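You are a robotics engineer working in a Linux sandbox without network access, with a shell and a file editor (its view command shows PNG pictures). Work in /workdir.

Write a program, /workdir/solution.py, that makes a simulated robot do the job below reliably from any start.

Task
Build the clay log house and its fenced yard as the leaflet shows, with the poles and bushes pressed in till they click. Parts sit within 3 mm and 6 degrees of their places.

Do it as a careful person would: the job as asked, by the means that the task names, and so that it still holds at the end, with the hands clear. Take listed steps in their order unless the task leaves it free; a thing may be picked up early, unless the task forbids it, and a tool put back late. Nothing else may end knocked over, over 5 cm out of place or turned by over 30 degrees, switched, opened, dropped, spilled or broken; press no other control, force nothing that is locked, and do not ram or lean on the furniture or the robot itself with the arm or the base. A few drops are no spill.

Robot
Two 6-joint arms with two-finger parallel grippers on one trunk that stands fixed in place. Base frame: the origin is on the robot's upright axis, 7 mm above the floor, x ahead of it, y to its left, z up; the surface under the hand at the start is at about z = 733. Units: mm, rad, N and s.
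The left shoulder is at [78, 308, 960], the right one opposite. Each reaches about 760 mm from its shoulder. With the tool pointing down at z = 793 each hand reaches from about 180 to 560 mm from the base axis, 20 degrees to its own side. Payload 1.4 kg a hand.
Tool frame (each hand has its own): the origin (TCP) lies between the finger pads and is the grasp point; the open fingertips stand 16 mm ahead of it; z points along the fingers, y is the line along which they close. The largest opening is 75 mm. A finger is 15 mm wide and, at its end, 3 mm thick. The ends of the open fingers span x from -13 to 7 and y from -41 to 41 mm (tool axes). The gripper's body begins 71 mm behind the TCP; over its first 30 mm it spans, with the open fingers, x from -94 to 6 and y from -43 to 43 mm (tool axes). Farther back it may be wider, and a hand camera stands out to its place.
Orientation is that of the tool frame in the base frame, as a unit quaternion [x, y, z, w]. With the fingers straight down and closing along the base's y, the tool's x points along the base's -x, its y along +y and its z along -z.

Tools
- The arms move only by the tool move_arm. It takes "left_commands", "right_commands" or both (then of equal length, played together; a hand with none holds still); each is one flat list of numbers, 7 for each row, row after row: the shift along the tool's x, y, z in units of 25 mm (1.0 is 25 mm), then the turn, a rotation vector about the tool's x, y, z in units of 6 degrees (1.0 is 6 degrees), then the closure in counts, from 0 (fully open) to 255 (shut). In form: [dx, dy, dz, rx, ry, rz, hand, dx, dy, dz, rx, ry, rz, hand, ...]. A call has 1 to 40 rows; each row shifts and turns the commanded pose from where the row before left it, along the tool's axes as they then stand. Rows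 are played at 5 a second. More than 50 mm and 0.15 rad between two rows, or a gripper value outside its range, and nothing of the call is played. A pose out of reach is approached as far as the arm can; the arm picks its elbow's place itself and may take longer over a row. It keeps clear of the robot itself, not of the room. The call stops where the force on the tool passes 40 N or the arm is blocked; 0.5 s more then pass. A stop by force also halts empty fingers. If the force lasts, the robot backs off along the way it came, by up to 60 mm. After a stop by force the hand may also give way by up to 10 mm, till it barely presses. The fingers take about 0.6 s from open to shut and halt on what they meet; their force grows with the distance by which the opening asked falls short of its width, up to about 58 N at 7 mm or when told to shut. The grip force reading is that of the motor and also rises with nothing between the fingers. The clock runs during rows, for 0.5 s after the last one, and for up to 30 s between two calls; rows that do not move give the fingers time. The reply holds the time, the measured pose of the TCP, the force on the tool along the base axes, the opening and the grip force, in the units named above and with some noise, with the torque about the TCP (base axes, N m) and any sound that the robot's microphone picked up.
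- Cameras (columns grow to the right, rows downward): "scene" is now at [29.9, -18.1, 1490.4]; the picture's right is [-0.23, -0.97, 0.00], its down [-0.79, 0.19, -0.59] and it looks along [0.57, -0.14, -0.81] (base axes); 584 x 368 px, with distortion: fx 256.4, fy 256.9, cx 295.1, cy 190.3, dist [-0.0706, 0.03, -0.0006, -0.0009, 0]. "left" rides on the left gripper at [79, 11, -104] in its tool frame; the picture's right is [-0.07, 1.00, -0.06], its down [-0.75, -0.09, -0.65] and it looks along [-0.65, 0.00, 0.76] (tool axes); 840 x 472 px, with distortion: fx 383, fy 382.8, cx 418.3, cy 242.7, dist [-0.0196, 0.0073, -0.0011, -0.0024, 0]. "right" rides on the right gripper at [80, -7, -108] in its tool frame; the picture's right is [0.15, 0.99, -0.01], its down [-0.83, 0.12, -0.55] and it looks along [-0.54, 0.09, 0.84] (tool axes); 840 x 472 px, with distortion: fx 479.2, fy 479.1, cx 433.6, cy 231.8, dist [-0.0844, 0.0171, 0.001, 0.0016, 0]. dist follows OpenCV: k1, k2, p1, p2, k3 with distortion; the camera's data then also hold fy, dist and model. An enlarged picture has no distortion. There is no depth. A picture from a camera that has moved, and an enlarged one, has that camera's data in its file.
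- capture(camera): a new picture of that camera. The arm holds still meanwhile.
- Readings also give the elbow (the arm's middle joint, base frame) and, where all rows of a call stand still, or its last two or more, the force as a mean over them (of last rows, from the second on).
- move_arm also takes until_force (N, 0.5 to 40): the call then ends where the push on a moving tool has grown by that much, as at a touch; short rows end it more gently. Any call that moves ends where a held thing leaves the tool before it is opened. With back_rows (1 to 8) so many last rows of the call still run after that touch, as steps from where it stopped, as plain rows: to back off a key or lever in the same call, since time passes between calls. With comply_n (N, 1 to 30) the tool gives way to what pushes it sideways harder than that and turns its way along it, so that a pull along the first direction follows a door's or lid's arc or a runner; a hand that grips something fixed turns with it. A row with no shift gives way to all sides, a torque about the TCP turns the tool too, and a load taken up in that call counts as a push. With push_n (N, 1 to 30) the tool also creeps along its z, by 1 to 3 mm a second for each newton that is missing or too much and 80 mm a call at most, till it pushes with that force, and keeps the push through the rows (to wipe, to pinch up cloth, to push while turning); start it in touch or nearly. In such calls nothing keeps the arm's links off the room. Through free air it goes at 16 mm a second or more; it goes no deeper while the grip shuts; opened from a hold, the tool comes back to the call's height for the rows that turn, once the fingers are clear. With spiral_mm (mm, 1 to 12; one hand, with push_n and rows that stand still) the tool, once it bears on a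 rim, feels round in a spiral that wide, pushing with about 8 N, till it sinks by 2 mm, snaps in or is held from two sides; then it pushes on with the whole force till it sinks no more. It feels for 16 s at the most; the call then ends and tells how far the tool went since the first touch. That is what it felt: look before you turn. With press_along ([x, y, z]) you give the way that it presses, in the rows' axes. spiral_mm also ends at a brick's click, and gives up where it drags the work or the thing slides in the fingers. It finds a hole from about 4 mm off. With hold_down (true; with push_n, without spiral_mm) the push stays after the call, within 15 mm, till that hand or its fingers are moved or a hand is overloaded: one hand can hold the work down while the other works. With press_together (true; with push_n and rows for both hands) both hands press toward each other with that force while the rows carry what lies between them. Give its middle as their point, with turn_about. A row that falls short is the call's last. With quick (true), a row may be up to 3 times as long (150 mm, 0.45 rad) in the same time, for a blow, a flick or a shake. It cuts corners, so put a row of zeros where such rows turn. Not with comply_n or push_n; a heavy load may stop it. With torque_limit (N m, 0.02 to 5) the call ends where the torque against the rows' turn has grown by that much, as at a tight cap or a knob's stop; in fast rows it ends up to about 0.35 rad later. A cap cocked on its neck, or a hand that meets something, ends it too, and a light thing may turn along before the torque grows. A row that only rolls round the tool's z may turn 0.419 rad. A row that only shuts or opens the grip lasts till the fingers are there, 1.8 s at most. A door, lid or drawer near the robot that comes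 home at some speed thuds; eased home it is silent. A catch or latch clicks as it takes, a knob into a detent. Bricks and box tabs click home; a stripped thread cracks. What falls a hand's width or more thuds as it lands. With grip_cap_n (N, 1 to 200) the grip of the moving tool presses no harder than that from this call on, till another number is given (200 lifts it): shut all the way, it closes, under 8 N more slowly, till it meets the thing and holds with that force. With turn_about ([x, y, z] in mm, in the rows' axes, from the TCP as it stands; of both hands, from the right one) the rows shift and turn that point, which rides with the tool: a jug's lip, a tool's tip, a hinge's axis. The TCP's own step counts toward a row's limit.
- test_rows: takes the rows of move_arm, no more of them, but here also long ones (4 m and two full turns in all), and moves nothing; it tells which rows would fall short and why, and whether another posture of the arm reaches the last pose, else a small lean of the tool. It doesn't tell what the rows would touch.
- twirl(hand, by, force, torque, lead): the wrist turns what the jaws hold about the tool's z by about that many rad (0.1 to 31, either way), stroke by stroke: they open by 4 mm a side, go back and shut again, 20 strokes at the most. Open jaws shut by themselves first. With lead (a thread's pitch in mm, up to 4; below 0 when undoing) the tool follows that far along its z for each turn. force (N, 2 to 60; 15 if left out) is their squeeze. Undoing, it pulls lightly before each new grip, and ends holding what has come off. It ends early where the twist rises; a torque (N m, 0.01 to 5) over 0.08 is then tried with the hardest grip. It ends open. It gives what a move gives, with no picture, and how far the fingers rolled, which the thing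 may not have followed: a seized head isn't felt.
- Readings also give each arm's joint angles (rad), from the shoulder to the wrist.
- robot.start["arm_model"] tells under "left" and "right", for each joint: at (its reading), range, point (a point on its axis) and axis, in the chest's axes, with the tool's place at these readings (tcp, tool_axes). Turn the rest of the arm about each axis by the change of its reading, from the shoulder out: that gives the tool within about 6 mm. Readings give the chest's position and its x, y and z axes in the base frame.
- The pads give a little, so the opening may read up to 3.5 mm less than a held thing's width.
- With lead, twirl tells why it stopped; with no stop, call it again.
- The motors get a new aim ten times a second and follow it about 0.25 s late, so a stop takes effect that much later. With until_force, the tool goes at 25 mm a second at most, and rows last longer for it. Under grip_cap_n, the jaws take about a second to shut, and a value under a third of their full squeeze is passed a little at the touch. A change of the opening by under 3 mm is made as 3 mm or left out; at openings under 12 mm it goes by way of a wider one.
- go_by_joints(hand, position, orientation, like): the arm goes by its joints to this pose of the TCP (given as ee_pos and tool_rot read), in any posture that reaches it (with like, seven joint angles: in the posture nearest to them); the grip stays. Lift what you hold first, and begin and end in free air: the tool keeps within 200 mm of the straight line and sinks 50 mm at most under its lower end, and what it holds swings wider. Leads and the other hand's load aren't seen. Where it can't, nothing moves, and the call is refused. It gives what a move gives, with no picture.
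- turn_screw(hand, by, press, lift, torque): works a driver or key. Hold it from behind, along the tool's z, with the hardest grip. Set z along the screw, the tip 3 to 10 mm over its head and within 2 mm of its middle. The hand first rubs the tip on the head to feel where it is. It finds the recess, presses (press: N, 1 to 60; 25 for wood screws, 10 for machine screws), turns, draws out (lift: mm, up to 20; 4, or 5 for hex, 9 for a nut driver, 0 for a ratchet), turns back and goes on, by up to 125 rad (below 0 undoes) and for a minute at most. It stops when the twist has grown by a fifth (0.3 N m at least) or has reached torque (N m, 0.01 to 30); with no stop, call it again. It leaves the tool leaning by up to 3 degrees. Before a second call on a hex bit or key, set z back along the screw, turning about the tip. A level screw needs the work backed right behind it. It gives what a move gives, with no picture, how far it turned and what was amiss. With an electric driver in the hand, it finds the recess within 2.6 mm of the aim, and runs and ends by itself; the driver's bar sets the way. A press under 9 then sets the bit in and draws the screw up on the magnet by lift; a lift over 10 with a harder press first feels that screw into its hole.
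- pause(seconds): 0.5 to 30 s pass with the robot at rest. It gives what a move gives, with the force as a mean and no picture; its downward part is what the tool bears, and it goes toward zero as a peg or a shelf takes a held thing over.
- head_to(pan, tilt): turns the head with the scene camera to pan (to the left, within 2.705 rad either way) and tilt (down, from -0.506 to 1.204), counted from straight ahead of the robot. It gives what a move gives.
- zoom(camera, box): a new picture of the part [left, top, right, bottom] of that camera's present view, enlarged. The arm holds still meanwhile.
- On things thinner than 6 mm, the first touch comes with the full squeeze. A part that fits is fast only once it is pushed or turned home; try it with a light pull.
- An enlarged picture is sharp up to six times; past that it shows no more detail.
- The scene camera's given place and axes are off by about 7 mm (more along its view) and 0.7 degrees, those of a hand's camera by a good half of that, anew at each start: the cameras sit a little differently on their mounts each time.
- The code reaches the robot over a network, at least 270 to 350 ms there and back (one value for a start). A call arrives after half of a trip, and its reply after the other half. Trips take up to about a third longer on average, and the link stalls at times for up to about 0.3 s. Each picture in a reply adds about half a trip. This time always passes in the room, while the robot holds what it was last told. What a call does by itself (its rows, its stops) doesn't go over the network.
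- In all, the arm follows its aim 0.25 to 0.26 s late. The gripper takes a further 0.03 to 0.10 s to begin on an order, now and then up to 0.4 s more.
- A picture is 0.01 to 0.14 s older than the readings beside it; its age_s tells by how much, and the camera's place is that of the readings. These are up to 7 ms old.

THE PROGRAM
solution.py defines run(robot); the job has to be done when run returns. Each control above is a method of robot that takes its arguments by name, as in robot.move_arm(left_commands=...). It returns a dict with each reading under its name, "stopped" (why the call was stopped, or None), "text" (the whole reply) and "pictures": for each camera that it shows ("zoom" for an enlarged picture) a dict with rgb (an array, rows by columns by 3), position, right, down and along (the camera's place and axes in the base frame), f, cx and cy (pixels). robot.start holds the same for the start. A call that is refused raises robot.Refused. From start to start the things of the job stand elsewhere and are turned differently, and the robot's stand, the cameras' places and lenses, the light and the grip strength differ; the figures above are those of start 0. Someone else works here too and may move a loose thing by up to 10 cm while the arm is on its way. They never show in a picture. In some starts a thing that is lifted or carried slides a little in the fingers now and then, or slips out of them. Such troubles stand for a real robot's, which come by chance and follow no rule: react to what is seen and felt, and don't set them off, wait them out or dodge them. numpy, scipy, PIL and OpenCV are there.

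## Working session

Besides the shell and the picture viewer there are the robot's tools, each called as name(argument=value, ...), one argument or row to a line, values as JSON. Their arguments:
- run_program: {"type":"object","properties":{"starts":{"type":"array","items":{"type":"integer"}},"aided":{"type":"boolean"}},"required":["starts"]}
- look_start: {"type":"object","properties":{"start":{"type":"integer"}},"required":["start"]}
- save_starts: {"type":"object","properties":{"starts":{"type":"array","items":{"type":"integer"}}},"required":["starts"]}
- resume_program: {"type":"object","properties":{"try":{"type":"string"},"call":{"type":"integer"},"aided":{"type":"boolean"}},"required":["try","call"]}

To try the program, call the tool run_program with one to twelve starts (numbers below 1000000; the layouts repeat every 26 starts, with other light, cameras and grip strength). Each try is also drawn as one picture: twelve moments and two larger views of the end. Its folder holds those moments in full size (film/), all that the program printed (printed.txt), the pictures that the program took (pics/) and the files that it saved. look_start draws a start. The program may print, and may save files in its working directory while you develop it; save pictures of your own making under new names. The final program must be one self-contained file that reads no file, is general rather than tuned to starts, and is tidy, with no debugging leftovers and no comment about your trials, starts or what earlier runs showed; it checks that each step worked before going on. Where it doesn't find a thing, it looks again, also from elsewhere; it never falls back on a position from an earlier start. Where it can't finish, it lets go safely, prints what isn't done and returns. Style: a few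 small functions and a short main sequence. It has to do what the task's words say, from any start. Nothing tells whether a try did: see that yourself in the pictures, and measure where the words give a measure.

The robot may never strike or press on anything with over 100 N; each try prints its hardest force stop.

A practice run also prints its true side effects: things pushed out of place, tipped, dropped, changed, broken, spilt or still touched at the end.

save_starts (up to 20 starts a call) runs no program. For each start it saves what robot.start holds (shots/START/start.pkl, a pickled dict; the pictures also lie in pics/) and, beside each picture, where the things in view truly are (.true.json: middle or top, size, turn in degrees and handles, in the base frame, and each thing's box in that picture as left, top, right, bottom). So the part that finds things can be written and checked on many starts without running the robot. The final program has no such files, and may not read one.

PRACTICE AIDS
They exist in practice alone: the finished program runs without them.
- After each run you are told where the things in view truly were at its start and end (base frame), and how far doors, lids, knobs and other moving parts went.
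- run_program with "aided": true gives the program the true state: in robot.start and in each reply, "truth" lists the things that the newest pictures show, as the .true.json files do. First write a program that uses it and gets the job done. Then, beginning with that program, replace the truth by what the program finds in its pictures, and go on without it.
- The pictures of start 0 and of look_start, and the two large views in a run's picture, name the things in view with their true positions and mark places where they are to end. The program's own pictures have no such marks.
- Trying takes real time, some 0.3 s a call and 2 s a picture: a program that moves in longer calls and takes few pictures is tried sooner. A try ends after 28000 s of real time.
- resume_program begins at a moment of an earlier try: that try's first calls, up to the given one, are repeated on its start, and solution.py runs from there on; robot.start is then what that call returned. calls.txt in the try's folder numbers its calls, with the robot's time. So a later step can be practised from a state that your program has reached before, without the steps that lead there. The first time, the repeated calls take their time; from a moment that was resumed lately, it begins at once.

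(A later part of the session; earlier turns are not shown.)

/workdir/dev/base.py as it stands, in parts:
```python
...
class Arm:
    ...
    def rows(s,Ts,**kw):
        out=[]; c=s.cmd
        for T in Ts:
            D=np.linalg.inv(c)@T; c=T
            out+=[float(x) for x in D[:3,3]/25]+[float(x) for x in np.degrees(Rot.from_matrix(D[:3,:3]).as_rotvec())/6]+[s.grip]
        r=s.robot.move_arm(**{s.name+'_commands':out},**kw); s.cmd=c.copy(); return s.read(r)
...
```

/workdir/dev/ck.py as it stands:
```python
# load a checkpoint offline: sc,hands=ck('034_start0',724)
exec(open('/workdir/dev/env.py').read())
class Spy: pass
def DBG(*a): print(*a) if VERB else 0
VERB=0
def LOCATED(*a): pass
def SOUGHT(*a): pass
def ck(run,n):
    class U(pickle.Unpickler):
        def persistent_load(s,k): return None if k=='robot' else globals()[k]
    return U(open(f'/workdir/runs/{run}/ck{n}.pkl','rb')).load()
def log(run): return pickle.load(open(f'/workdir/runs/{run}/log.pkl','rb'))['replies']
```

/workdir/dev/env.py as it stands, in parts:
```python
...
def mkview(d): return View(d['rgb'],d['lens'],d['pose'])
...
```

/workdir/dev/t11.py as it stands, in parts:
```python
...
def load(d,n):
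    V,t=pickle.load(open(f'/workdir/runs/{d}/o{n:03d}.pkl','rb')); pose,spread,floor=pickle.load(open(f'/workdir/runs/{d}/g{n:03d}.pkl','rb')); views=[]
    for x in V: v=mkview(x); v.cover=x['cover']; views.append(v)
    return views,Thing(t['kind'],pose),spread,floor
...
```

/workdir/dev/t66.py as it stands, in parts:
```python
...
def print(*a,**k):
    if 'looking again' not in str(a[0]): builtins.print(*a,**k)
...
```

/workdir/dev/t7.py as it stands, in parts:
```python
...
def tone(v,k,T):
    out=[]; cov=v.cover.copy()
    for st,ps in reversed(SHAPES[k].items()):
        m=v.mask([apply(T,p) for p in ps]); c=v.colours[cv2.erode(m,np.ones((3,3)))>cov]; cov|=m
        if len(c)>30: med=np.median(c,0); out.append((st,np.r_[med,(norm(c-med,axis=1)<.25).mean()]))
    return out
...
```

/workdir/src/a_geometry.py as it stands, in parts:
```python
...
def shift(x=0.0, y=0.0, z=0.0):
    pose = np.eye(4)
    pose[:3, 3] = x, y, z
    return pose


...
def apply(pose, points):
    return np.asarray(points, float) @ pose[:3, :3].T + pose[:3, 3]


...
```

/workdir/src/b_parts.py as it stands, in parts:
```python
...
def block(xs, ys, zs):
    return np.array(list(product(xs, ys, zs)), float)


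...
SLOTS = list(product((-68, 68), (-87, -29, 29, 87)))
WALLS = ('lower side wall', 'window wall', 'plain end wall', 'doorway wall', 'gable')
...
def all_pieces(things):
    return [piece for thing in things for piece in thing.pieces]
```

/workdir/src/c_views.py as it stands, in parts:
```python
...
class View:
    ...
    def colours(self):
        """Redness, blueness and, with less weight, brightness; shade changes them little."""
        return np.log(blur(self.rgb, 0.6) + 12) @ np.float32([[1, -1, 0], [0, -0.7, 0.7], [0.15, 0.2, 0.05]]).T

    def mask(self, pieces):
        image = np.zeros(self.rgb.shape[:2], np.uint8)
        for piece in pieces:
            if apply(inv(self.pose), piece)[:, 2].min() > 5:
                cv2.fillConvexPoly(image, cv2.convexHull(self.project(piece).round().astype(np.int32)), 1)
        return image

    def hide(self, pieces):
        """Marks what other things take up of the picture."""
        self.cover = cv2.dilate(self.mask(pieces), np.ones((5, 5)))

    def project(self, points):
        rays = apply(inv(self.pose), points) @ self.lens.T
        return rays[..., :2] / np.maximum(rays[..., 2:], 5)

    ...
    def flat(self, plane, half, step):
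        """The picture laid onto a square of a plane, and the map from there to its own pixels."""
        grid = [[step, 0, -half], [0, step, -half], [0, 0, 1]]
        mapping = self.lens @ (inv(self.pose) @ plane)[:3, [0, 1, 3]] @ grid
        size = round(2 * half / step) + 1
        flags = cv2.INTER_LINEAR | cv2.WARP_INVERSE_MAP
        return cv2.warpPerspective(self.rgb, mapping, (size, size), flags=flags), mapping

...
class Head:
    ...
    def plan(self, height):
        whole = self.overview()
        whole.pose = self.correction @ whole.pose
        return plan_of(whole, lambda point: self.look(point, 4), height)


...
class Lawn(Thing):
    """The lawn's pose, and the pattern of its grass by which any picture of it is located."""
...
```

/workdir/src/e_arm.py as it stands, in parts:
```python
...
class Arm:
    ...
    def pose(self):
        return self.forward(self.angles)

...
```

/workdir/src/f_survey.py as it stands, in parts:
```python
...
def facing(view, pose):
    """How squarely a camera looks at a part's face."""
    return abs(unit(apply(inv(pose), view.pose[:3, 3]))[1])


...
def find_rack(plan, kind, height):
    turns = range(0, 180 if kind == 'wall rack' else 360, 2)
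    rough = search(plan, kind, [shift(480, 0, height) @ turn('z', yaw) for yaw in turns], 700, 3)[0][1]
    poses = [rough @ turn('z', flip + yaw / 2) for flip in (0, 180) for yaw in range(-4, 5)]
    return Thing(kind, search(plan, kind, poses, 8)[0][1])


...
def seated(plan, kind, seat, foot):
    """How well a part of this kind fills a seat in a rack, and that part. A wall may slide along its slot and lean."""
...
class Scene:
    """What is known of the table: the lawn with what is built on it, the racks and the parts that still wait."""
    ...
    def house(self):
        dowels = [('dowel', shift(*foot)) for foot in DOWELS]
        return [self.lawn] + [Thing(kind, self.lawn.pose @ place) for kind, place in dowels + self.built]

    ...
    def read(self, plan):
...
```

```bash
cd /workdir; cat dev/t52.py | head -40; ls runs/*/s*.pkl | sed 's/\/s[0-9]*.pkl//' | uniq -c | tr '\n' ';'; cat src/d_outlines.py | sed -n 1,110p
```

```text
exec(open('/workdir/dev/ck.py').read())
import re
for d in sorted(glob.glob('runs/03[3-8]*')):
    txt=open(d+'/dbg.txt').read(); m=re.search(r'===== door\n(.*?)===== doorway',txt,re.S)
    if not m or not txt.startswith('cal'): continue
    R=log(d[5:]); who=re.findall(r'fetched door (\w+)',m[1])[-1]; o=[]
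    for n,w in re.findall(r'\[(\d+) \d+s\]  (landed|pushed)',m[1]):
        M=Rotation.from_quat(R[int(n)-1][2][who+'_tool_rot']).as_matrix(); o.append(f'{w[0]}{np.degrees(np.arcsin(-M[2,0])):.0f}')
    print(d,who,*o)
sil=np.array([(7,0,16),(-6,0,16),(-50,0,-32),(-94,0,-60),(-94,0,-110),(7,0,-110)],float)
def gap(tool):
    P=apply(tool,sil)[:,::2].astype(np.float32)
    return [min(-cv2.pointPolygonTest(P,(s*x,z),True) for x,z in ((40,59),(36.5,33))) for s in (-1,1)]
tip=shift(10,0,-8); goal=shift(z=6)@tip@shift(x=-1.5)@turn('y',14)@inv(tip)
for h in (9,13):
  for yaw in (0,180):
    print(h,yaw,'  '.join(f'{p}:{min(gap(g)):.0f}/{min(gap(goal@g)):.0f}' for p in (0,5,10,15,20,25,30,35,40) for g in [fingers_at(turn('z',yaw)@shift(0,0,h+p/12),0,p)]))
      3 runs/029_start1;      4 runs/029_start13;      3 runs/029_start2;      2 runs/030_start1;      3 runs/030_start3;      5 runs/030_start5;      2 runs/031_start1;      5 runs/033_start2;      4 runs/033_start3;      4 runs/033_start5;     10 runs/034_start0;      9 runs/034_start13;      7 runs/034_start4;      5 runs/035_start10;      8 runs/035_start11;      4 runs/035_start6;      3 runs/035_start7;      5 runs/035_start8;      5 runs/035_start9;     10 runs/050_start79;     15 runs/050_start81;     11 runs/050_start82;      6 runs/050_start85;      6 runs/050_start89;     18 runs/050_start91;     16 runs/050_start92;     11 runs/050_start97;
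# ---------------------------------------------------------------- finding shapes by their outlines
# Below the height called foot, along its own z, a shape is hidden in a slot or a hole.

WHOLE = -100


def outline(view, kind, pose, spacing, foot=WHOLE):
    """Points along a shape's outline in a picture, with their outward directions there and their stuff."""
    stuffs = np.array([k for k, pieces in enumerate(SHAPES[kind].values()) for _ in pieces])
    scale, points, normals, owners, hulls = view.scale(pose[:3, 3]), [], [], [], []
    for owner, corners in enumerate(pieces_of(kind, pose)):
        pixels = view.project(corners)
        order = cv2.convexHull(pixels.astype(np.float32), returnPoints=False).ravel()
        sides = pixels[np.roll(order, -1)] - pixels[order]
        run = np.cumsum([0, *norm(sides, axis=1)])
        share, side = np.modf(np.interp(np.arange(1e-3, run[-1], spacing * scale), run, range(len(run))))
        side, outward = side.astype(int), unit(sides[:, ::-1] * (1, -1))
        start, end = corners[order[side]], corners[np.roll(order, -1)[side]]
        points.append(start + share[:, None] * (end - start))
        normals.append(outward[side])
        owners += [owner] * len(side)
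        hulls.append((outward, (outward * pixels[order]).sum(1)))
    points, normals, owners = np.vstack(points), np.vstack(normals), np.array(owners)
    beside, free = view.project(points) + 0.8 * scale * normals, apply(inv(pose), points)[:, 2] > foot
    for owner, (outward, levels) in enumerate(hulls):
        free &= ((beside @ outward.T - levels).max(1) > 0.1 * scale) | (stuffs[owners] > stuffs[owner])
    return points[free], normals[free], stuffs[owners[free]]


@lru_cache(4)
def edge_field(view, shrink, pixel):
    """The direction of the edge at each pixel of the shrunken picture, as a vector at the doubled angle."""
    colours = blur(cv2.resize(view.colours, None, fx=shrink, fy=shrink, interpolation=cv2.INTER_AREA), 0.6)
    down, right = np.gradient(colours, pixel, axis=(0, 1))
    field = np.dstack([(right ** 2 - down ** 2).sum(2), 2 * (right * down).sum(2)])
    field /= (right ** 2 + down ** 2).sum(2, keepdims=True) + 0.018 ** 2
    return field.astype(np.float32)


def sweep(view, kind, poses, reach, pixel, foot=WHOLE):
    """Slides the outline from each pose by up to so many mm; gives for each the best score, with its pose."""
    shrink = 1 / pixel / view.scale(poses[0][:3, 3])
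    field, steps, found = edge_field(view, shrink, pixel).copy(), int(reach / pixel) + 1, []
    field[cv2.resize(view.cover, field.shape[1::-1]) > 0] = 0
    for pose in poses:
        points, normals, _ = outline(view, kind, pose, pixel, foot)
        pixels = (view.project(points) * shrink + (shrink - 1) / 2).round().astype(int)
        low, size = pixels.min(0), np.ptp(pixels, axis=0) + 1
        template = np.zeros((size[1], size[0], 2), np.float32)
        np.add.at(template, tuple((pixels - low).T[::-1]), np.c_[normals ** 2 @ (1, -1), 2 * normals.prod(1)])
        start = np.clip(low - steps, -size // 2, field.shape[1::-1])
        span = np.maximum(np.minimum(low + steps, field.shape[1::-1] - size // 2) - start, 2) + size
        window = cv2.warpAffine(field, np.c_[np.eye(2), -start], span.tolist(), flags=cv2.INTER_NEAREST)
        scores = cv2.matchTemplate(window, template, cv2.TM_CCORR) / len(points)
        sight = points.mean(0) - view.pose[:3, 3]
        ray = view.ray(view.project(points.mean(0)) + (start + summit(scores) - low) / shrink)
        found.append((scores.max(), shift(*ray * (sight[2] / ray[2] if ray[2] < -0.3 else norm(sight)) - sight) @ pose))
    return found


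def best_first(options):
    return sorted(options, key=lambda option: -option[0])


def search(view, kind, poses, reach, pixel=1.5, foot=WHOLE):
    return best_first(sweep(view, kind, poses, reach, pixel, foot))


def edges_near(view, kind, pose, foot, reach):
    """For each point of the visible outline, how far outside it the shape's colour ends, and how clearly."""
    scale = view.scale(pose[:3, 3])
    points, normals, stuffs = outline(view, kind, pose, 1.2, foot)
    pixels = view.project(points)
    free = sample(view.cover, pixels + normals * scale, 1) == 0
    points, normals, stuffs, pixels = points[free], normals[free], stuffs[free], pixels[free]
    if len(points) == 0:
        return points, normals, np.zeros(0), np.zeros(0)
    step = max(0.2, 0.5 / scale)
    count = int(reach / step) + 5
    offsets = step * np.arange(-count, count + 1)
    profiles = sample(view.colours, pixels[:, None] + scale * offsets[:, None] * normals[:, None])
    unlike = np.zeros(profiles.shape[:2])
    for stuff in set(stuffs):
        own = profiles[stuffs == stuff]
        inner = own[:, abs(offsets + 1.5).argmin()]
        tones = np.array_split(inner[inner[:, 0].argsort()], 3 if list(SHAPES[kind])[stuff] == 'roses' else 1)
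        unlike[stuffs == stuff] = np.min([norm(own - np.median(tone, 0), axis=2) for tone in tones if len(tone)], 0)
    rise = unlike[:, 5:-1] - unlike[:, 1:-5]
    before, top, after = rise[:, :-2], rise[:, 1:-1].clip(0), rise[:, 2:]
    clear = (top >= np.maximum(before, after)) * top / (top + 0.08) / (1 + (unlike[:, :-8] / 0.4) ** 2)
    best = np.arange(len(points)), (clear / (1 + (offsets[4:-4] / reach) ** 2)).argmax(1)
    return points, normals, offsets[4:-4][best[1]] + step * vertex(before[best], top[best], after[best]), clear[best]


def fit(views, kind, guess, spread, foot=WHOLE):
    """The pose that best suits the pictures and a guess with this spread, and how much of the outline shows."""
    pose, firmness = guess, np.diag(1.0 / np.square(spread))
    for reach in (4, 3, 2, 1.5):
        slopes, offsets, clear = [], [], []
        for view in views:
            points, normals, gaps, strengths = edges_near(view, kind, pose, foot, reach)
            own = apply(inv(pose), points)
            moves = [view.project(apply(pose @ twist(0.01 * axis), own)) - view.project(points) for axis in np.eye(6)]
            slopes.append((moves * normals).sum(2).T / 0.01 / view.scale(pose[:3, 3]))
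            offsets.append(gaps)
            clear.append(strengths)
        slopes, offsets, clear = np.vstack(slopes), np.concatenate(offsets), np.concatenate(clear)
        change, pull = np.zeros(6), firmness @ untwist(inv(pose) @ guess)
        for slack in reach * np.array([1, 0.5, 0.35, 0.35]):
```

```bash
cd /workdir && cat > dev/t70.py <<'EOF'
# per-slot scores in saved surveys
exec(open('/workdir/dev/ck.py').read())
out=[]
files=[sorted(glob.glob(d+'/s*.pkl'),key=lambda f:int(f.split('/s')[-1][:-4])) for d in sorted(glob.glob('runs/*'))]
files=[f for fs in files if fs for f in fs[:3]]+glob.glob('runs/050_start91/s[35]*.pkl')
for f in files:
    d=pickle.load(open(f,'rb')); plan=mkview(d['plan']); l=Lawn.__new__(Lawn); l.kind='lawn'; l.pose=d['lawn']; sc=Scene(None,[],l); sc.built=d['built']
    plan.hide(all_pieces(sc.house)); rack=find_rack(plan,'wall rack',sc.height)
    plan.grass=np.median(plan.colours[plan.mask(l.pieces) > plan.mask(all_pieces(sc.house[1:]))], 0)
    c=plan.project(rack.pose[:3,3]).round().astype(int)
    lo=np.maximum(c-230,0); rgb=plan.rgb[lo[1]:lo[1]+460,lo[0]:lo[0]+460].copy(); lens=plan.lens.copy(); lens[:2,2]-=lo
    out.append(dict(f=f,rgb=rgb,lens=lens,pose=plan.pose,grass=plan.grass,rack=rack.pose))
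pickle.dump(out,open('dev/racks.pkl','wb')); print(len(out))
EOF
time python3 dev/t70.py
```

```text
85
real	2m26.404s
user	2m23.076s
sys	0m4.208s
```

```bash
cd /workdir && cat > dev/t71.py <<'EOF'
exec(open('/workdir/dev/ck.py').read())
D=pickle.load(open('dev/racks.pkl','rb')); seen=set(); rows=[]
for d in D:
    run=d['f'].split('/')[1]
    if run in seen and '91' not in run: continue
    seen.add(run)
    v=mkview(d); v.grass=d['grass']; v.hide([]); row=[]; txt=[]
    for x,y in SLOTS:
        seat=d['rack']@shift(x,y,5)
        s={k:seated(v,k,seat,10) for k in ('window wall','lower side wall')}
        if max(a for a,_ in s.values())<0.1 and '91' not in run: continue
        if max(seated(v,k,seat,10)[0] for k in WALLS[2:])>max(a for a,_ in s.values())+.1: continue
        p=s['lower side wall'][1]
        m=v.mask([apply(p.pose,block((-14,14),(-5.5,5.5),(0,27)))])>0
        col=v.colours[m]; tone=np.median(col,0)
        txt.append(f"w{s['window wall'][0]:.2f} l{s['lower side wall'][0]:.2f} f{facing(v,seat):.2f} b{np.percentile(col[:,1],97)-tone[1]:.2f} r{tone[0]-np.percentile(col[:,0],3):.2f}")
        im,_=v.flat(seat@shift(z=18),60,.5); row.append(im[70:170,:,::-1])
    print(d['f'][5:-4],' | '.join(txt))
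    row=(row+[np.zeros_like(row[0])]*5)[:5]; rows.append(np.hstack(row))
cv2.imwrite('v/a.png',np.vstack(rows[-16:]))
EOF
time python3 dev/t71.py
```

```text
029_start1/s63 w0.07 l0.72 f0.53 b0.35 r0.55 | w0.72 l0.07 f0.43 b0.47 r0.55 | w0.06 l0.71 f0.51 b0.40 r0.58 | w0.72 l0.07 f0.41 b0.51 r0.73
029_start13/s63 w0.05 l0.72 f0.45 b0.17 r0.42 | w0.71 l0.08 f0.34 b0.42 r0.86 | w0.05 l0.68 f0.42 b0.20 r0.44 | w0.70 l0.09 f0.32 b0.43 r0.83
029_start2/s63 w0.72 l0.03 f0.61 b0.29 r0.65 | w0.72 l0.04 f0.52 b0.29 r0.60 | w0.07 l0.71 f0.58 b0.08 r0.64 | w0.06 l0.70 f0.50 b0.07 r0.65
030_start1/s63 w0.07 l0.72 f0.53 b0.35 r0.55 | w0.72 l0.07 f0.43 b0.48 r0.54 | w0.06 l0.71 f0.51 b0.40 r0.58 | w0.72 l0.07 f0.41 b0.51 r0.74
030_start3/s63 w0.69 l0.07 f0.64 b0.33 r0.54 | w0.70 l0.08 f0.56 b0.33 r0.57 | w0.06 l0.69 f0.63 b0.39 r0.42 | w0.05 l0.68 f0.55 b0.40 r0.42
030_start5/s63 w0.05 l0.73 f0.58 b0.17 r0.51 | w0.72 l0.05 f0.49 b0.34 r0.56 | w0.71 l0.05 f0.56 b0.30 r0.54 | w0.02 l0.13 f0.47 b0.02 r0.03
031_start1/s780 Traceback (most recent call last):
  File "/workdir/dev/t71.py", line 19, in <module>
    row=(row+[np.zeros_like(row[0])]*5)[:5]; rows.append(np.hstack(row))
                            ~~~^^^
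IndexError: list index out of range

real	0m8.738s
user	0m8.487s
sys	0m0.120s
```

View /workdir/v/a.png

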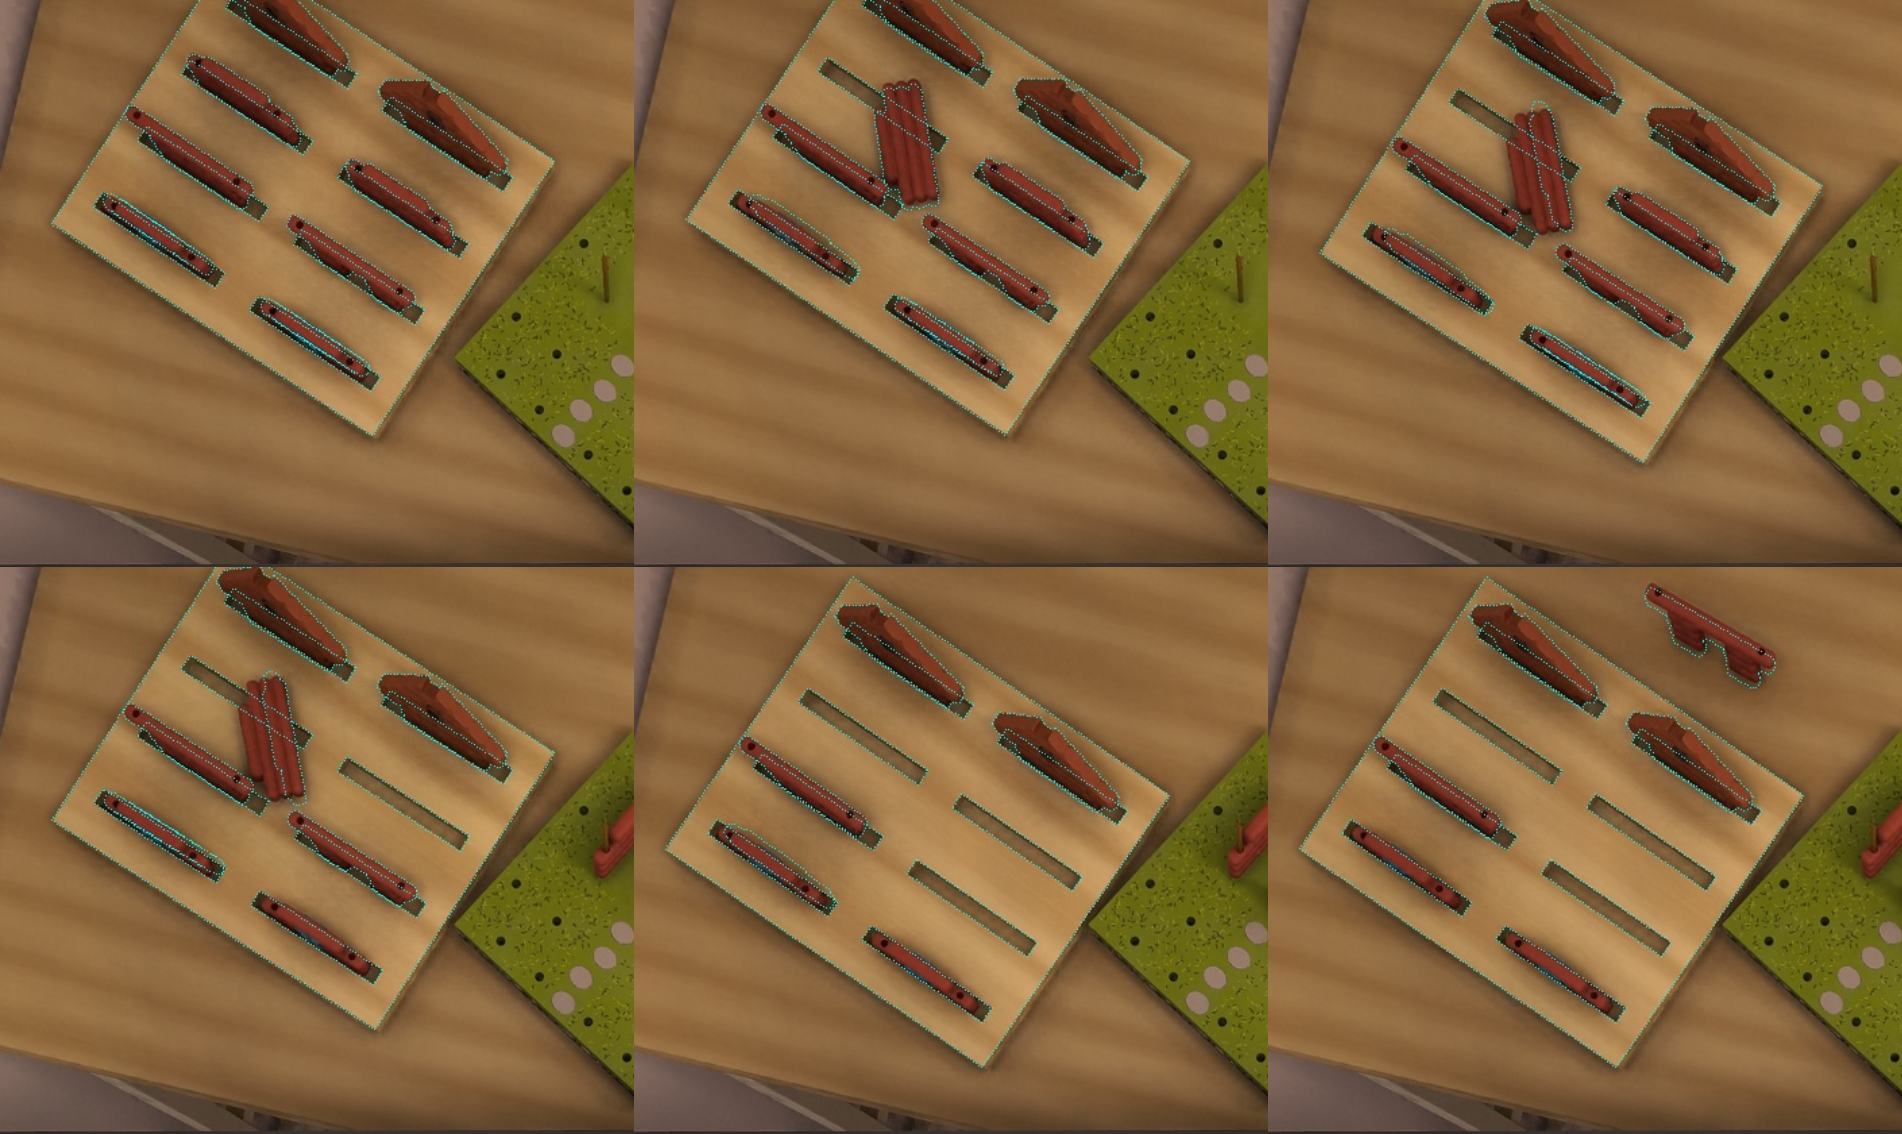

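```bash
cd /workdir && cat > dev/t71.py <<'EOF'
exec(open('/workdir/dev/ck.py').read())
D=pickle.load(open('dev/racks.pkl','rb')); rows=[]
_cd=colour_doubt; last=[0]
def colour_doubt(*a): last[0]=_cd(*a); return last[0]
for d in D:
    v=mkview(d); v.grass=d['grass']; v.hide([])
    for x,y in SLOTS:
        seat=d['rack']@shift(x,y,5)
        if facing(v,seat)>float(sys.argv[1]): continue
        txt=[]
        for k in WALLS:
            s,p=seated(v,k,seat,10); txt.append(f"{k[:3]} {s:.2f} d{last[0]:.2f} t{np.degrees(np.arccos(min(1,p.pose[2,2]))):2.0f}")
        print(f"{d['f'][5:-4]:18s} f{facing(v,seat):.2f}",' | '.join(txt))
        im,_=v.flat(seat@shift(z=18),60,.4); im=im[100:200,:,::-1].copy(); cv2.putText(im,str(len(rows)),(2,12),0,.4,(0,0,0)); rows.append(im)
rows+=[rows[0]*0]*(-len(rows)%5)
cv2.imwrite('v/a.png',np.vstack([np.hstack(rows[k:k+5]) for k in range(0,len(rows),5)]))
EOF
time python3 dev/t71.py .29 | cat -n
```

```text
     1	029_start13/s379   f0.24 low 0.08 d0.37 t13 | win 0.01 d0.93 t15 | pla 0.08 d0.37 t12 | doo 0.07 d0.37 t12 | gab 0.08 d0.37 t13
     2	029_start13/s379   f0.18 low 0.08 d0.40 t 3 | win 0.72 d0.00 t 3 | pla 0.20 d0.17 t11 | doo 0.20 d0.15 t 6 | gab 0.05 d0.39 t 8
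     3	029_start13/s379   f0.29 low 0.07 d0.39 t16 | win 0.01 d0.90 t17 | pla 0.07 d0.39 t13 | doo 0.06 d0.39 t16 | gab 0.06 d0.39 t18
     4	029_start13/s379   f0.23 low 0.53 d0.00 t16 | win 0.04 d0.52 t15 | pla 0.75 d0.00 t 0 | doo 0.68 d0.00 t 0 | gab 0.54 d0.00 t16
     5	029_start13/s379   f0.16 low 0.09 d0.38 t 2 | win 0.71 d0.00 t 1 | pla 0.27 d0.14 t11 | doo 0.27 d0.14 t10 | gab 0.06 d0.36 t 7
     6	029_start13/s488   f0.24 low 0.08 d0.37 t13 | win 0.01 d0.93 t15 | pla 0.08 d0.37 t12 | doo 0.07 d0.37 t12 | gab 0.07 d0.37 t14
     7	029_start13/s488   f0.18 low 0.08 d0.40 t 3 | win 0.72 d0.00 t 3 | pla 0.20 d0.17 t11 | doo 0.21 d0.15 t 6 | gab 0.06 d0.38 t 7
     8	029_start13/s488   f0.29 low 0.06 d0.40 t16 | win 0.02 d0.91 t18 | pla 0.06 d0.40 t16 | doo 0.05 d0.40 t15 | gab 0.06 d0.40 t17
     9	029_start13/s488   f0.23 low 0.08 d0.39 t13 | win 0.01 d0.92 t15 | pla 0.07 d0.38 t12 | doo 0.06 d0.38 t11 | gab 0.07 d0.38 t14
    10	029_start13/s488   f0.16 low 0.09 d0.38 t 2 | win 0.71 d0.00 t 2 | pla 0.26 d0.14 t11 | doo 0.26 d0.14 t10 | gab 0.06 d0.36 t 7
    11	034_start13/s137   f0.26 low 0.71 d0.00 t 0 | win 0.07 d0.45 t 2 | pla 0.19 d0.11 t17 | doo 0.21 d0.10 t17 | gab 0.09 d0.19 t 2
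    12	034_start13/s137   f0.20 low 0.58 d0.00 t14 | win 0.04 d0.53 t13 | pla 0.67 d0.06 t 3 | doo 0.75 d0.00 t 2 | gab 0.57 d0.00 t13
    13	034_start13/s137   f0.13 low 0.05 d0.54 t 1 | win 0.72 d0.00 t 0 | pla 0.19 d0.17 t 5 | doo 0.22 d0.15 t 4 | gab 0.19 d0.17 t 7
    14	034_start13/s137   f0.24 low 0.70 d0.00 t 0 | win 0.05 d0.50 t 2 | pla 0.22 d0.11 t17 | doo 0.22 d0.11 t17 | gab 0.09 d0.18 t 2
    15	034_start13/s137   f0.18 low 0.56 d0.00 t14 | win 0.04 d0.51 t13 | pla 0.75 d0.00 t 2 | doo 0.69 d0.00 t 2 | gab 0.56 d0.00 t14
    16	034_start13/s137   f0.12 low 0.09 d0.38 t 1 | win 0.68 d0.03 t 0 | pla 0.26 d0.14 t 8 | doo 0.25 d0.14 t 6 | gab 0.04 d0.41 t 3
    17	034_start13/s188   f0.26 low 0.71 d0.00 t 0 | win 0.06 d0.47 t 2 | pla 0.22 d0.10 t17 | doo 0.22 d0.10 t17 | gab 0.09 d0.19 t 2
    18	034_start13/s188   f0.20 low 0.58 d0.00 t14 | win 0.04 d0.53 t13 | pla 0.66 d0.06 t 3 | doo 0.75 d0.00 t 2 | gab 0.57 d0.00 t14
    19	034_start13/s188   f0.13 low 0.06 d0.49 t 1 | win 0.71 d0.01 t 0 | pla 0.20 d0.17 t 5 | doo 0.23 d0.15 t 4 | gab 0.18 d0.18 t 7
    20	034_start13/s188   f0.24 low 0.08 d0.37 t14 | win 0.01 d0.87 t17 | pla 0.07 d0.37 t12 | doo 0.06 d0.37 t12 | gab 0.07 d0.37 t16
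    21	034_start13/s188   f0.18 low 0.56 d0.00 t14 | win 0.05 d0.50 t13 | pla 0.74 d0.00 t 0 | doo 0.70 d0.00 t 2 | gab 0.55 d0.00 t14
    22	034_start13/s188   f0.12 low 0.53 d0.05 t 4 | win 0.71 d0.00 t 0 | pla 0.24 d0.14 t 8 | doo 0.24 d0.15 t 4 | gab 0.04 d0.41 t 4
    23	035_start8/s134    f0.24 low 0.68 d0.00 t 0 | win 0.06 d0.45 t 2 | pla 0.19 d0.06 t 5 | doo 0.18 d0.07 t 5 | gab 0.40 d0.05 t 7
    24	035_start8/s134    f0.28 low 0.47 d0.00 t20 | win 0.04 d0.47 t19 | pla 0.61 d0.06 t 3 | doo 0.70 d0.00 t 2 | gab 0.48 d0.00 t20
    25	035_start8/s134    f0.22 low 0.15 d0.27 t 2 | win 0.65 d0.00 t 1 | pla 0.07 d0.26 t 2 | doo 0.07 d0.26 t 3 | gab 0.08 d0.26 t10
    26	035_start8/s235    f0.24 low 0.07 d0.36 t11 | win 0.01 d0.89 t11 | pla 0.08 d0.36 t11 | doo 0.07 d0.36 t11 | gab 0.08 d0.36 t13
    27	035_start8/s235    f0.28 low 0.47 d0.00 t20 | win 0.04 d0.51 t19 | pla 0.68 d0.03 t 3 | doo 0.69 d0.00 t 2 | gab 0.47 d0.00 t20
    28	035_start8/s235    f0.22 low 0.15 d0.27 t 2 | win 0.63 d0.00 t 2 | pla 0.08 d0.25 t 3 | doo 0.06 d0.27 t 5 | gab 0.08 d0.24 t11
    29	035_start9/s134    f0.26 low 0.09 d0.35 t12 | win 0.01 d0.88 t15 | pla 0.08 d0.35 t13 | doo 0.07 d0.35 t12 | gab 0.09 d0.35 t14
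    30	035_start9/s134    f0.24 low 0.67 d0.00 t 1 | win 0.06 d0.44 t 1 | pla 0.20 d0.11 t 2 | doo 0.11 d0.20 t 2 | gab 0.37 d0.03 t 6
    31	035_start9/s503    f0.25 low 0.08 d0.37 t12 | win 0.01 d0.90 t15 | pla 0.07 d0.37 t12 | doo 0.06 d0.37 t12 | gab 0.08 d0.37 t14
    32	035_start9/s503    f0.23 low 0.08 d0.37 t13 | win 0.01 d0.89 t13 | pla 0.07 d0.37 t12 | doo 0.05 d0.45 t12 | gab 0.06 d0.37 t18
    33	050_start91/s154   f0.24 low 0.57 d0.00 t16 | win 0.05 d0.49 t15 | pla 0.59 d0.08 t 0 | doo 0.75 d0.00 t 1 | gab 0.56 d0.00 t16
    34	050_start91/s154   f0.17 low 0.06 d0.48 t 2 | win 0.71 d0.00 t 1 | pla 0.22 d0.15 t11 | doo 0.20 d0.15 t10 | gab 0.04 d0.42 t 3
    35	050_start91/s154   f0.28 low 0.70 d0.00 t 1 | win 0.07 d0.45 t 4 | pla 0.15 d0.15 t 3 | doo 0.32 d0.07 t19 | gab 0.29 d0.07 t 9
    36	050_start91/s154   f0.22 low 0.49 d0.00 t16 | win 0.04 d0.50 t14 | pla 0.74 d0.00 t 2 | doo 0.66 d0.00 t 2 | gab 0.50 d0.00 t16
    37	050_start91/s154   f0.16 low 0.08 d0.41 t 2 | win 0.69 d0.00 t 0 | pla 0.05 d0.38 t 3 | doo 0.25 d0.14 t10 | gab 0.04 d0.41 t 6
    38	050_start91/s198   f0.23 low 0.56 d0.00 t16 | win 0.05 d0.49 t15 | pla 0.61 d0.07 t 1 | doo 0.75 d0.00 t 1 | gab 0.55 d0.00 t16
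    39	050_start91/s198   f0.17 low 0.08 d0.43 t 2 | win 0.71 d0.00 t 1 | pla 0.04 d0.40 t 3 | doo 0.22 d0.15 t10 | gab 0.05 d0.39 t 6
    40	050_start91/s198   f0.28 low 0.01 d0.73 t13 | win 0.04 d0.40 t12 | pla 0.01 d0.72 t12 | doo 0.01 d0.70 t11 | gab 0.01 d0.71 t18
    41	050_start91/s198   f0.22 low 0.53 d0.00 t16 | win 0.05 d0.47 t15 | pla 0.74 d0.00 t 0 | doo 0.69 d0.00 t 0 | gab 0.53 d0.00 t16
    42	050_start91/s198   f0.16 low 0.08 d0.41 t 2 | win 0.69 d0.00 t 1 | pla 0.28 d0.14 t10 | doo 0.28 d0.13 t10 | gab 0.06 d0.36 t 7
    43	050_start91/s316   f0.29 low 0.06 d0.46 t15 | win 0.01 d0.97 t18 | pla 0.06 d0.46 t12 | doo 0.04 d0.46 t14 | gab 0.05 d0.46 t16
    44	050_start91/s316   f0.22 low 0.57 d0.00 t15 | win 0.05 d0.50 t15 | pla 0.68 d0.05 t 0 | doo 0.75 d0.00 t 0 | gab 0.57 d0.00 t15
    45	050_start91/s316   f0.16 low 0.06 d0.48 t 2 | win 0.71 d0.00 t 2 | pla 0.23 d0.16 t10 | doo 0.22 d0.16 t 9 | gab 0.11 d0.24 t 7
    46	050_start91/s316   f0.27 low 0.01 d0.75 t13 | win 0.03 d0.43 t12 | pla 0.01 d0.74 t11 | doo 0.01 d0.72 t11 | gab 0.01 d0.73 t15
    47	050_start91/s316   f0.21 low 0.54 d0.00 t15 | win 0.04 d0.50 t14 | pla 0.74 d0.00 t 0 | doo 0.68 d0.00 t 0 | gab 0.54 d0.00 t15
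    48	050_start91/s316   f0.15 low 0.07 d0.44 t 2 | win 0.70 d0.02 t 1 | pla 0.28 d0.13 t10 | doo 0.19 d0.17 t 4 | gab 0.05 d0.40 t 6
    49	050_start91/s394   f0.29 low 0.06 d0.45 t15 | win 0.01 d0.95 t18 | pla 0.06 d0.45 t12 | doo 0.04 d0.45 t14 | gab 0.05 d0.45 t16
    50	050_start91/s394   f0.22 low 0.57 d0.00 t15 | win 0.05 d0.51 t15 | pla 0.64 d0.06 t 0 | doo 0.75 d0.00 t 0 | gab 0.56 d0.00 t15
    51	050_start91/s394   f0.16 low 0.07 d0.47 t 2 | win 0.71 d0.00 t 2 | pla 0.23 d0.16 t10 | doo 0.23 d0.16 t 9 | gab 0.18 d0.16 t 8
    52	050_start91/s394   f0.27 low 0.01 d0.73 t13 | win 0.03 d0.41 t12 | pla 0.01 d0.72 t11 | doo 0.01 d0.71 t11 | gab 0.01 d0.72 t15
    53	050_start91/s394   f0.21 low 0.53 d0.00 t15 | win 0.05 d0.49 t14 | pla 0.74 d0.00 t 0 | doo 0.68 d0.00 t 0 | gab 0.54 d0.00 t15
    54	050_start91/s394   f0.15 low 0.08 d0.42 t 2 | win 0.70 d0.00 t 1 | pla 0.30 d0.13 t 9 | doo 0.19 d0.17 t 4 | gab 0.06 d0.39 t 6
    55	050_start91/s330   f0.29 low 0.06 d0.46 t15 | win 0.01 d0.97 t18 | pla 0.05 d0.46 t12 | doo 0.04 d0.46 t14 | gab 0.05 d0.46 t16
    56	050_start91/s330   f0.22 low 0.57 d0.00 t15 | win 0.05 d0.50 t15 | pla 0.67 d0.05 t 0 | doo 0.75 d0.00 t 0 | gab 0.56 d0.00 t15
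    57	050_start91/s330   f0.16 low 0.07 d0.47 t 2 | win 0.71 d0.00 t 2 | pla 0.22 d0.16 t10 | doo 0.21 d0.16 t 9 | gab 0.19 d0.15 t 8
    58	050_start91/s330   f0.27 low 0.01 d0.75 t13 | win 0.03 d0.44 t15 | pla 0.01 d0.74 t11 | doo 0.01 d0.72 t11 | gab 0.01 d0.73 t15
    59	050_start91/s330   f0.21 low 0.53 d0.00 t15 | win 0.05 d0.46 t14 | pla 0.74 d0.00 t 0 | doo 0.67 d0.00 t 0 | gab 0.54 d0.00 t15
    60	050_start91/s330   f0.15 low 0.07 d0.45 t 2 | win 0.70 d0.00 t 1 | pla 0.29 d0.13 t 9 | doo 0.20 d0.16 t 4 | gab 0.05 d0.39 t 5
    61	050_start91/s593   f0.24 low 0.06 d0.46 t14 | win 0.01 d0.96 t14 | pla 0.05 d0.45 t11 | doo 0.04 d0.45 t11 | gab 0.05 d0.45 t14
    62	050_start91/s593   f0.18 low 0.05 d0.44 t 7 | win 0.01 d1.00 t10 | pla 0.05 d0.44 t 7 | doo 0.04 d0.46 t 7 | gab 0.05 d0.44 t 9
    63	050_start91/s593   f0.11 low 0.50 d0.02 t 5 | win 0.24 d0.17 t 2 | pla 0.32 d0.12 t 7 | doo 0.25 d0.15 t 3 | gab 0.12 d0.27 t 4
    64	050_start91/s593   f0.28 low 0.15 d0.13 t17 | win 0.12 d0.18 t18 | pla 0.27 d0.04 t 4 | doo 0.16 d0.16 t19 | gab 0.59 d0.04 t 0
    65	050_start91/s593   f0.23 low 0.05 d0.46 t11 | win 0.01 d0.95 t10 | pla 0.04 d0.46 t12 | doo 0.05 d0.46 t16 | gab 0.05 d0.46 t14
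    66	050_start91/s593   f0.16 low 0.54 d0.00 t12 | win 0.05 d0.47 t11 | pla 0.75 d0.00 t 0 | doo 0.70 d0.00 t 0 | gab 0.53 d0.00 t12
    67	050_start91/s593   f0.10 low 0.54 d0.03 t 4 | win 0.38 d0.14 t 1 | pla 0.34 d0.11 t 7 | doo 0.33 d0.12 t 6 | gab 0.06 d0.38 t 3
    68	050_start91/s302   f0.29 low 0.06 d0.46 t15 | win 0.01 d0.97 t18 | pla 0.06 d0.46 t12 | doo 0.04 d0.46 t14 | gab 0.05 d0.46 t16
    69	050_start91/s302   f0.22 low 0.57 d0.00 t15 | win 0.05 d0.50 t15 | pla 0.74 d0.01 t 0 | doo 0.75 d0.00 t 0 | gab 0.56 d0.00 t15
    70	050_start91/s302   f0.16 low 0.06 d0.48 t 2 | win 0.71 d0.00 t 2 | pla 0.22 d0.16 t10 | doo 0.22 d0.16 t 9 | gab 0.11 d0.23 t 7
    71	050_start91/s302   f0.27 low 0.01 d0.75 t13 | win 0.03 d0.44 t14 | pla 0.01 d0.74 t11 | doo 0.01 d0.72 t11 | gab 0.01 d0.73 t15
    72	050_start91/s302   f0.21 low 0.53 d0.00 t15 | win 0.05 d0.48 t14 | pla 0.74 d0.00 t 0 | doo 0.68 d0.00 t 0 | gab 0.53 d0.00 t15
    73	050_start91/s302   f0.15 low 0.07 d0.44 t 2 | win 0.70 d0.00 t 1 | pla 0.28 d0.14 t 9 | doo 0.18 d0.17 t 4 | gab 0.06 d0.39 t 6
    74	050_start91/s576   f0.24 low 0.06 d0.46 t14 | win 0.01 d0.97 t14 | pla 0.05 d0.46 t11 | doo 0.04 d0.46 t11 | gab 0.05 d0.46 t14
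    75	050_start91/s576   f0.18 low 0.06 d0.45 t 9 | win 0.01 d1.00 t10 | pla 0.05 d0.44 t 7 | doo 0.04 d0.47 t 7 | gab 0.05 d0.45 t 9
    76	050_start91/s576   f0.11 low 0.51 d0.02 t 5 | win 0.29 d0.14 t 2 | pla 0.30 d0.13 t 7 | doo 0.25 d0.15 t 3 | gab 0.11 d0.28 t 4
    77	050_start91/s576   f0.28 low 0.15 d0.13 t17 | win 0.13 d0.19 t18 | pla 0.16 d0.16 t19 | doo 0.15 d0.17 t19 | gab 0.59 d0.04 t 0
    78	050_start91/s576   f0.23 low 0.05 d0.47 t16 | win 0.01 d0.96 t10 | pla 0.04 d0.46 t13 | doo 0.05 d0.47 t15 | gab 0.05 d0.46 t14
    79	050_start91/s576   f0.16 low 0.52 d0.00 t12 | win 0.05 d0.48 t11 | pla 0.74 d0.00 t 0 | doo 0.69 d0.00 t 0 | gab 0.51 d0.00 t12
    80	050_start91/s576   f0.10 low 0.24 d0.21 t 1 | win 0.38 d0.14 t 1 | pla 0.34 d0.11 t 7 | doo 0.32 d0.12 t 6 | gab 0.06 d0.38 t 3
real	0m14.985s
user	0m14.690s
sys	0m0.129s
```

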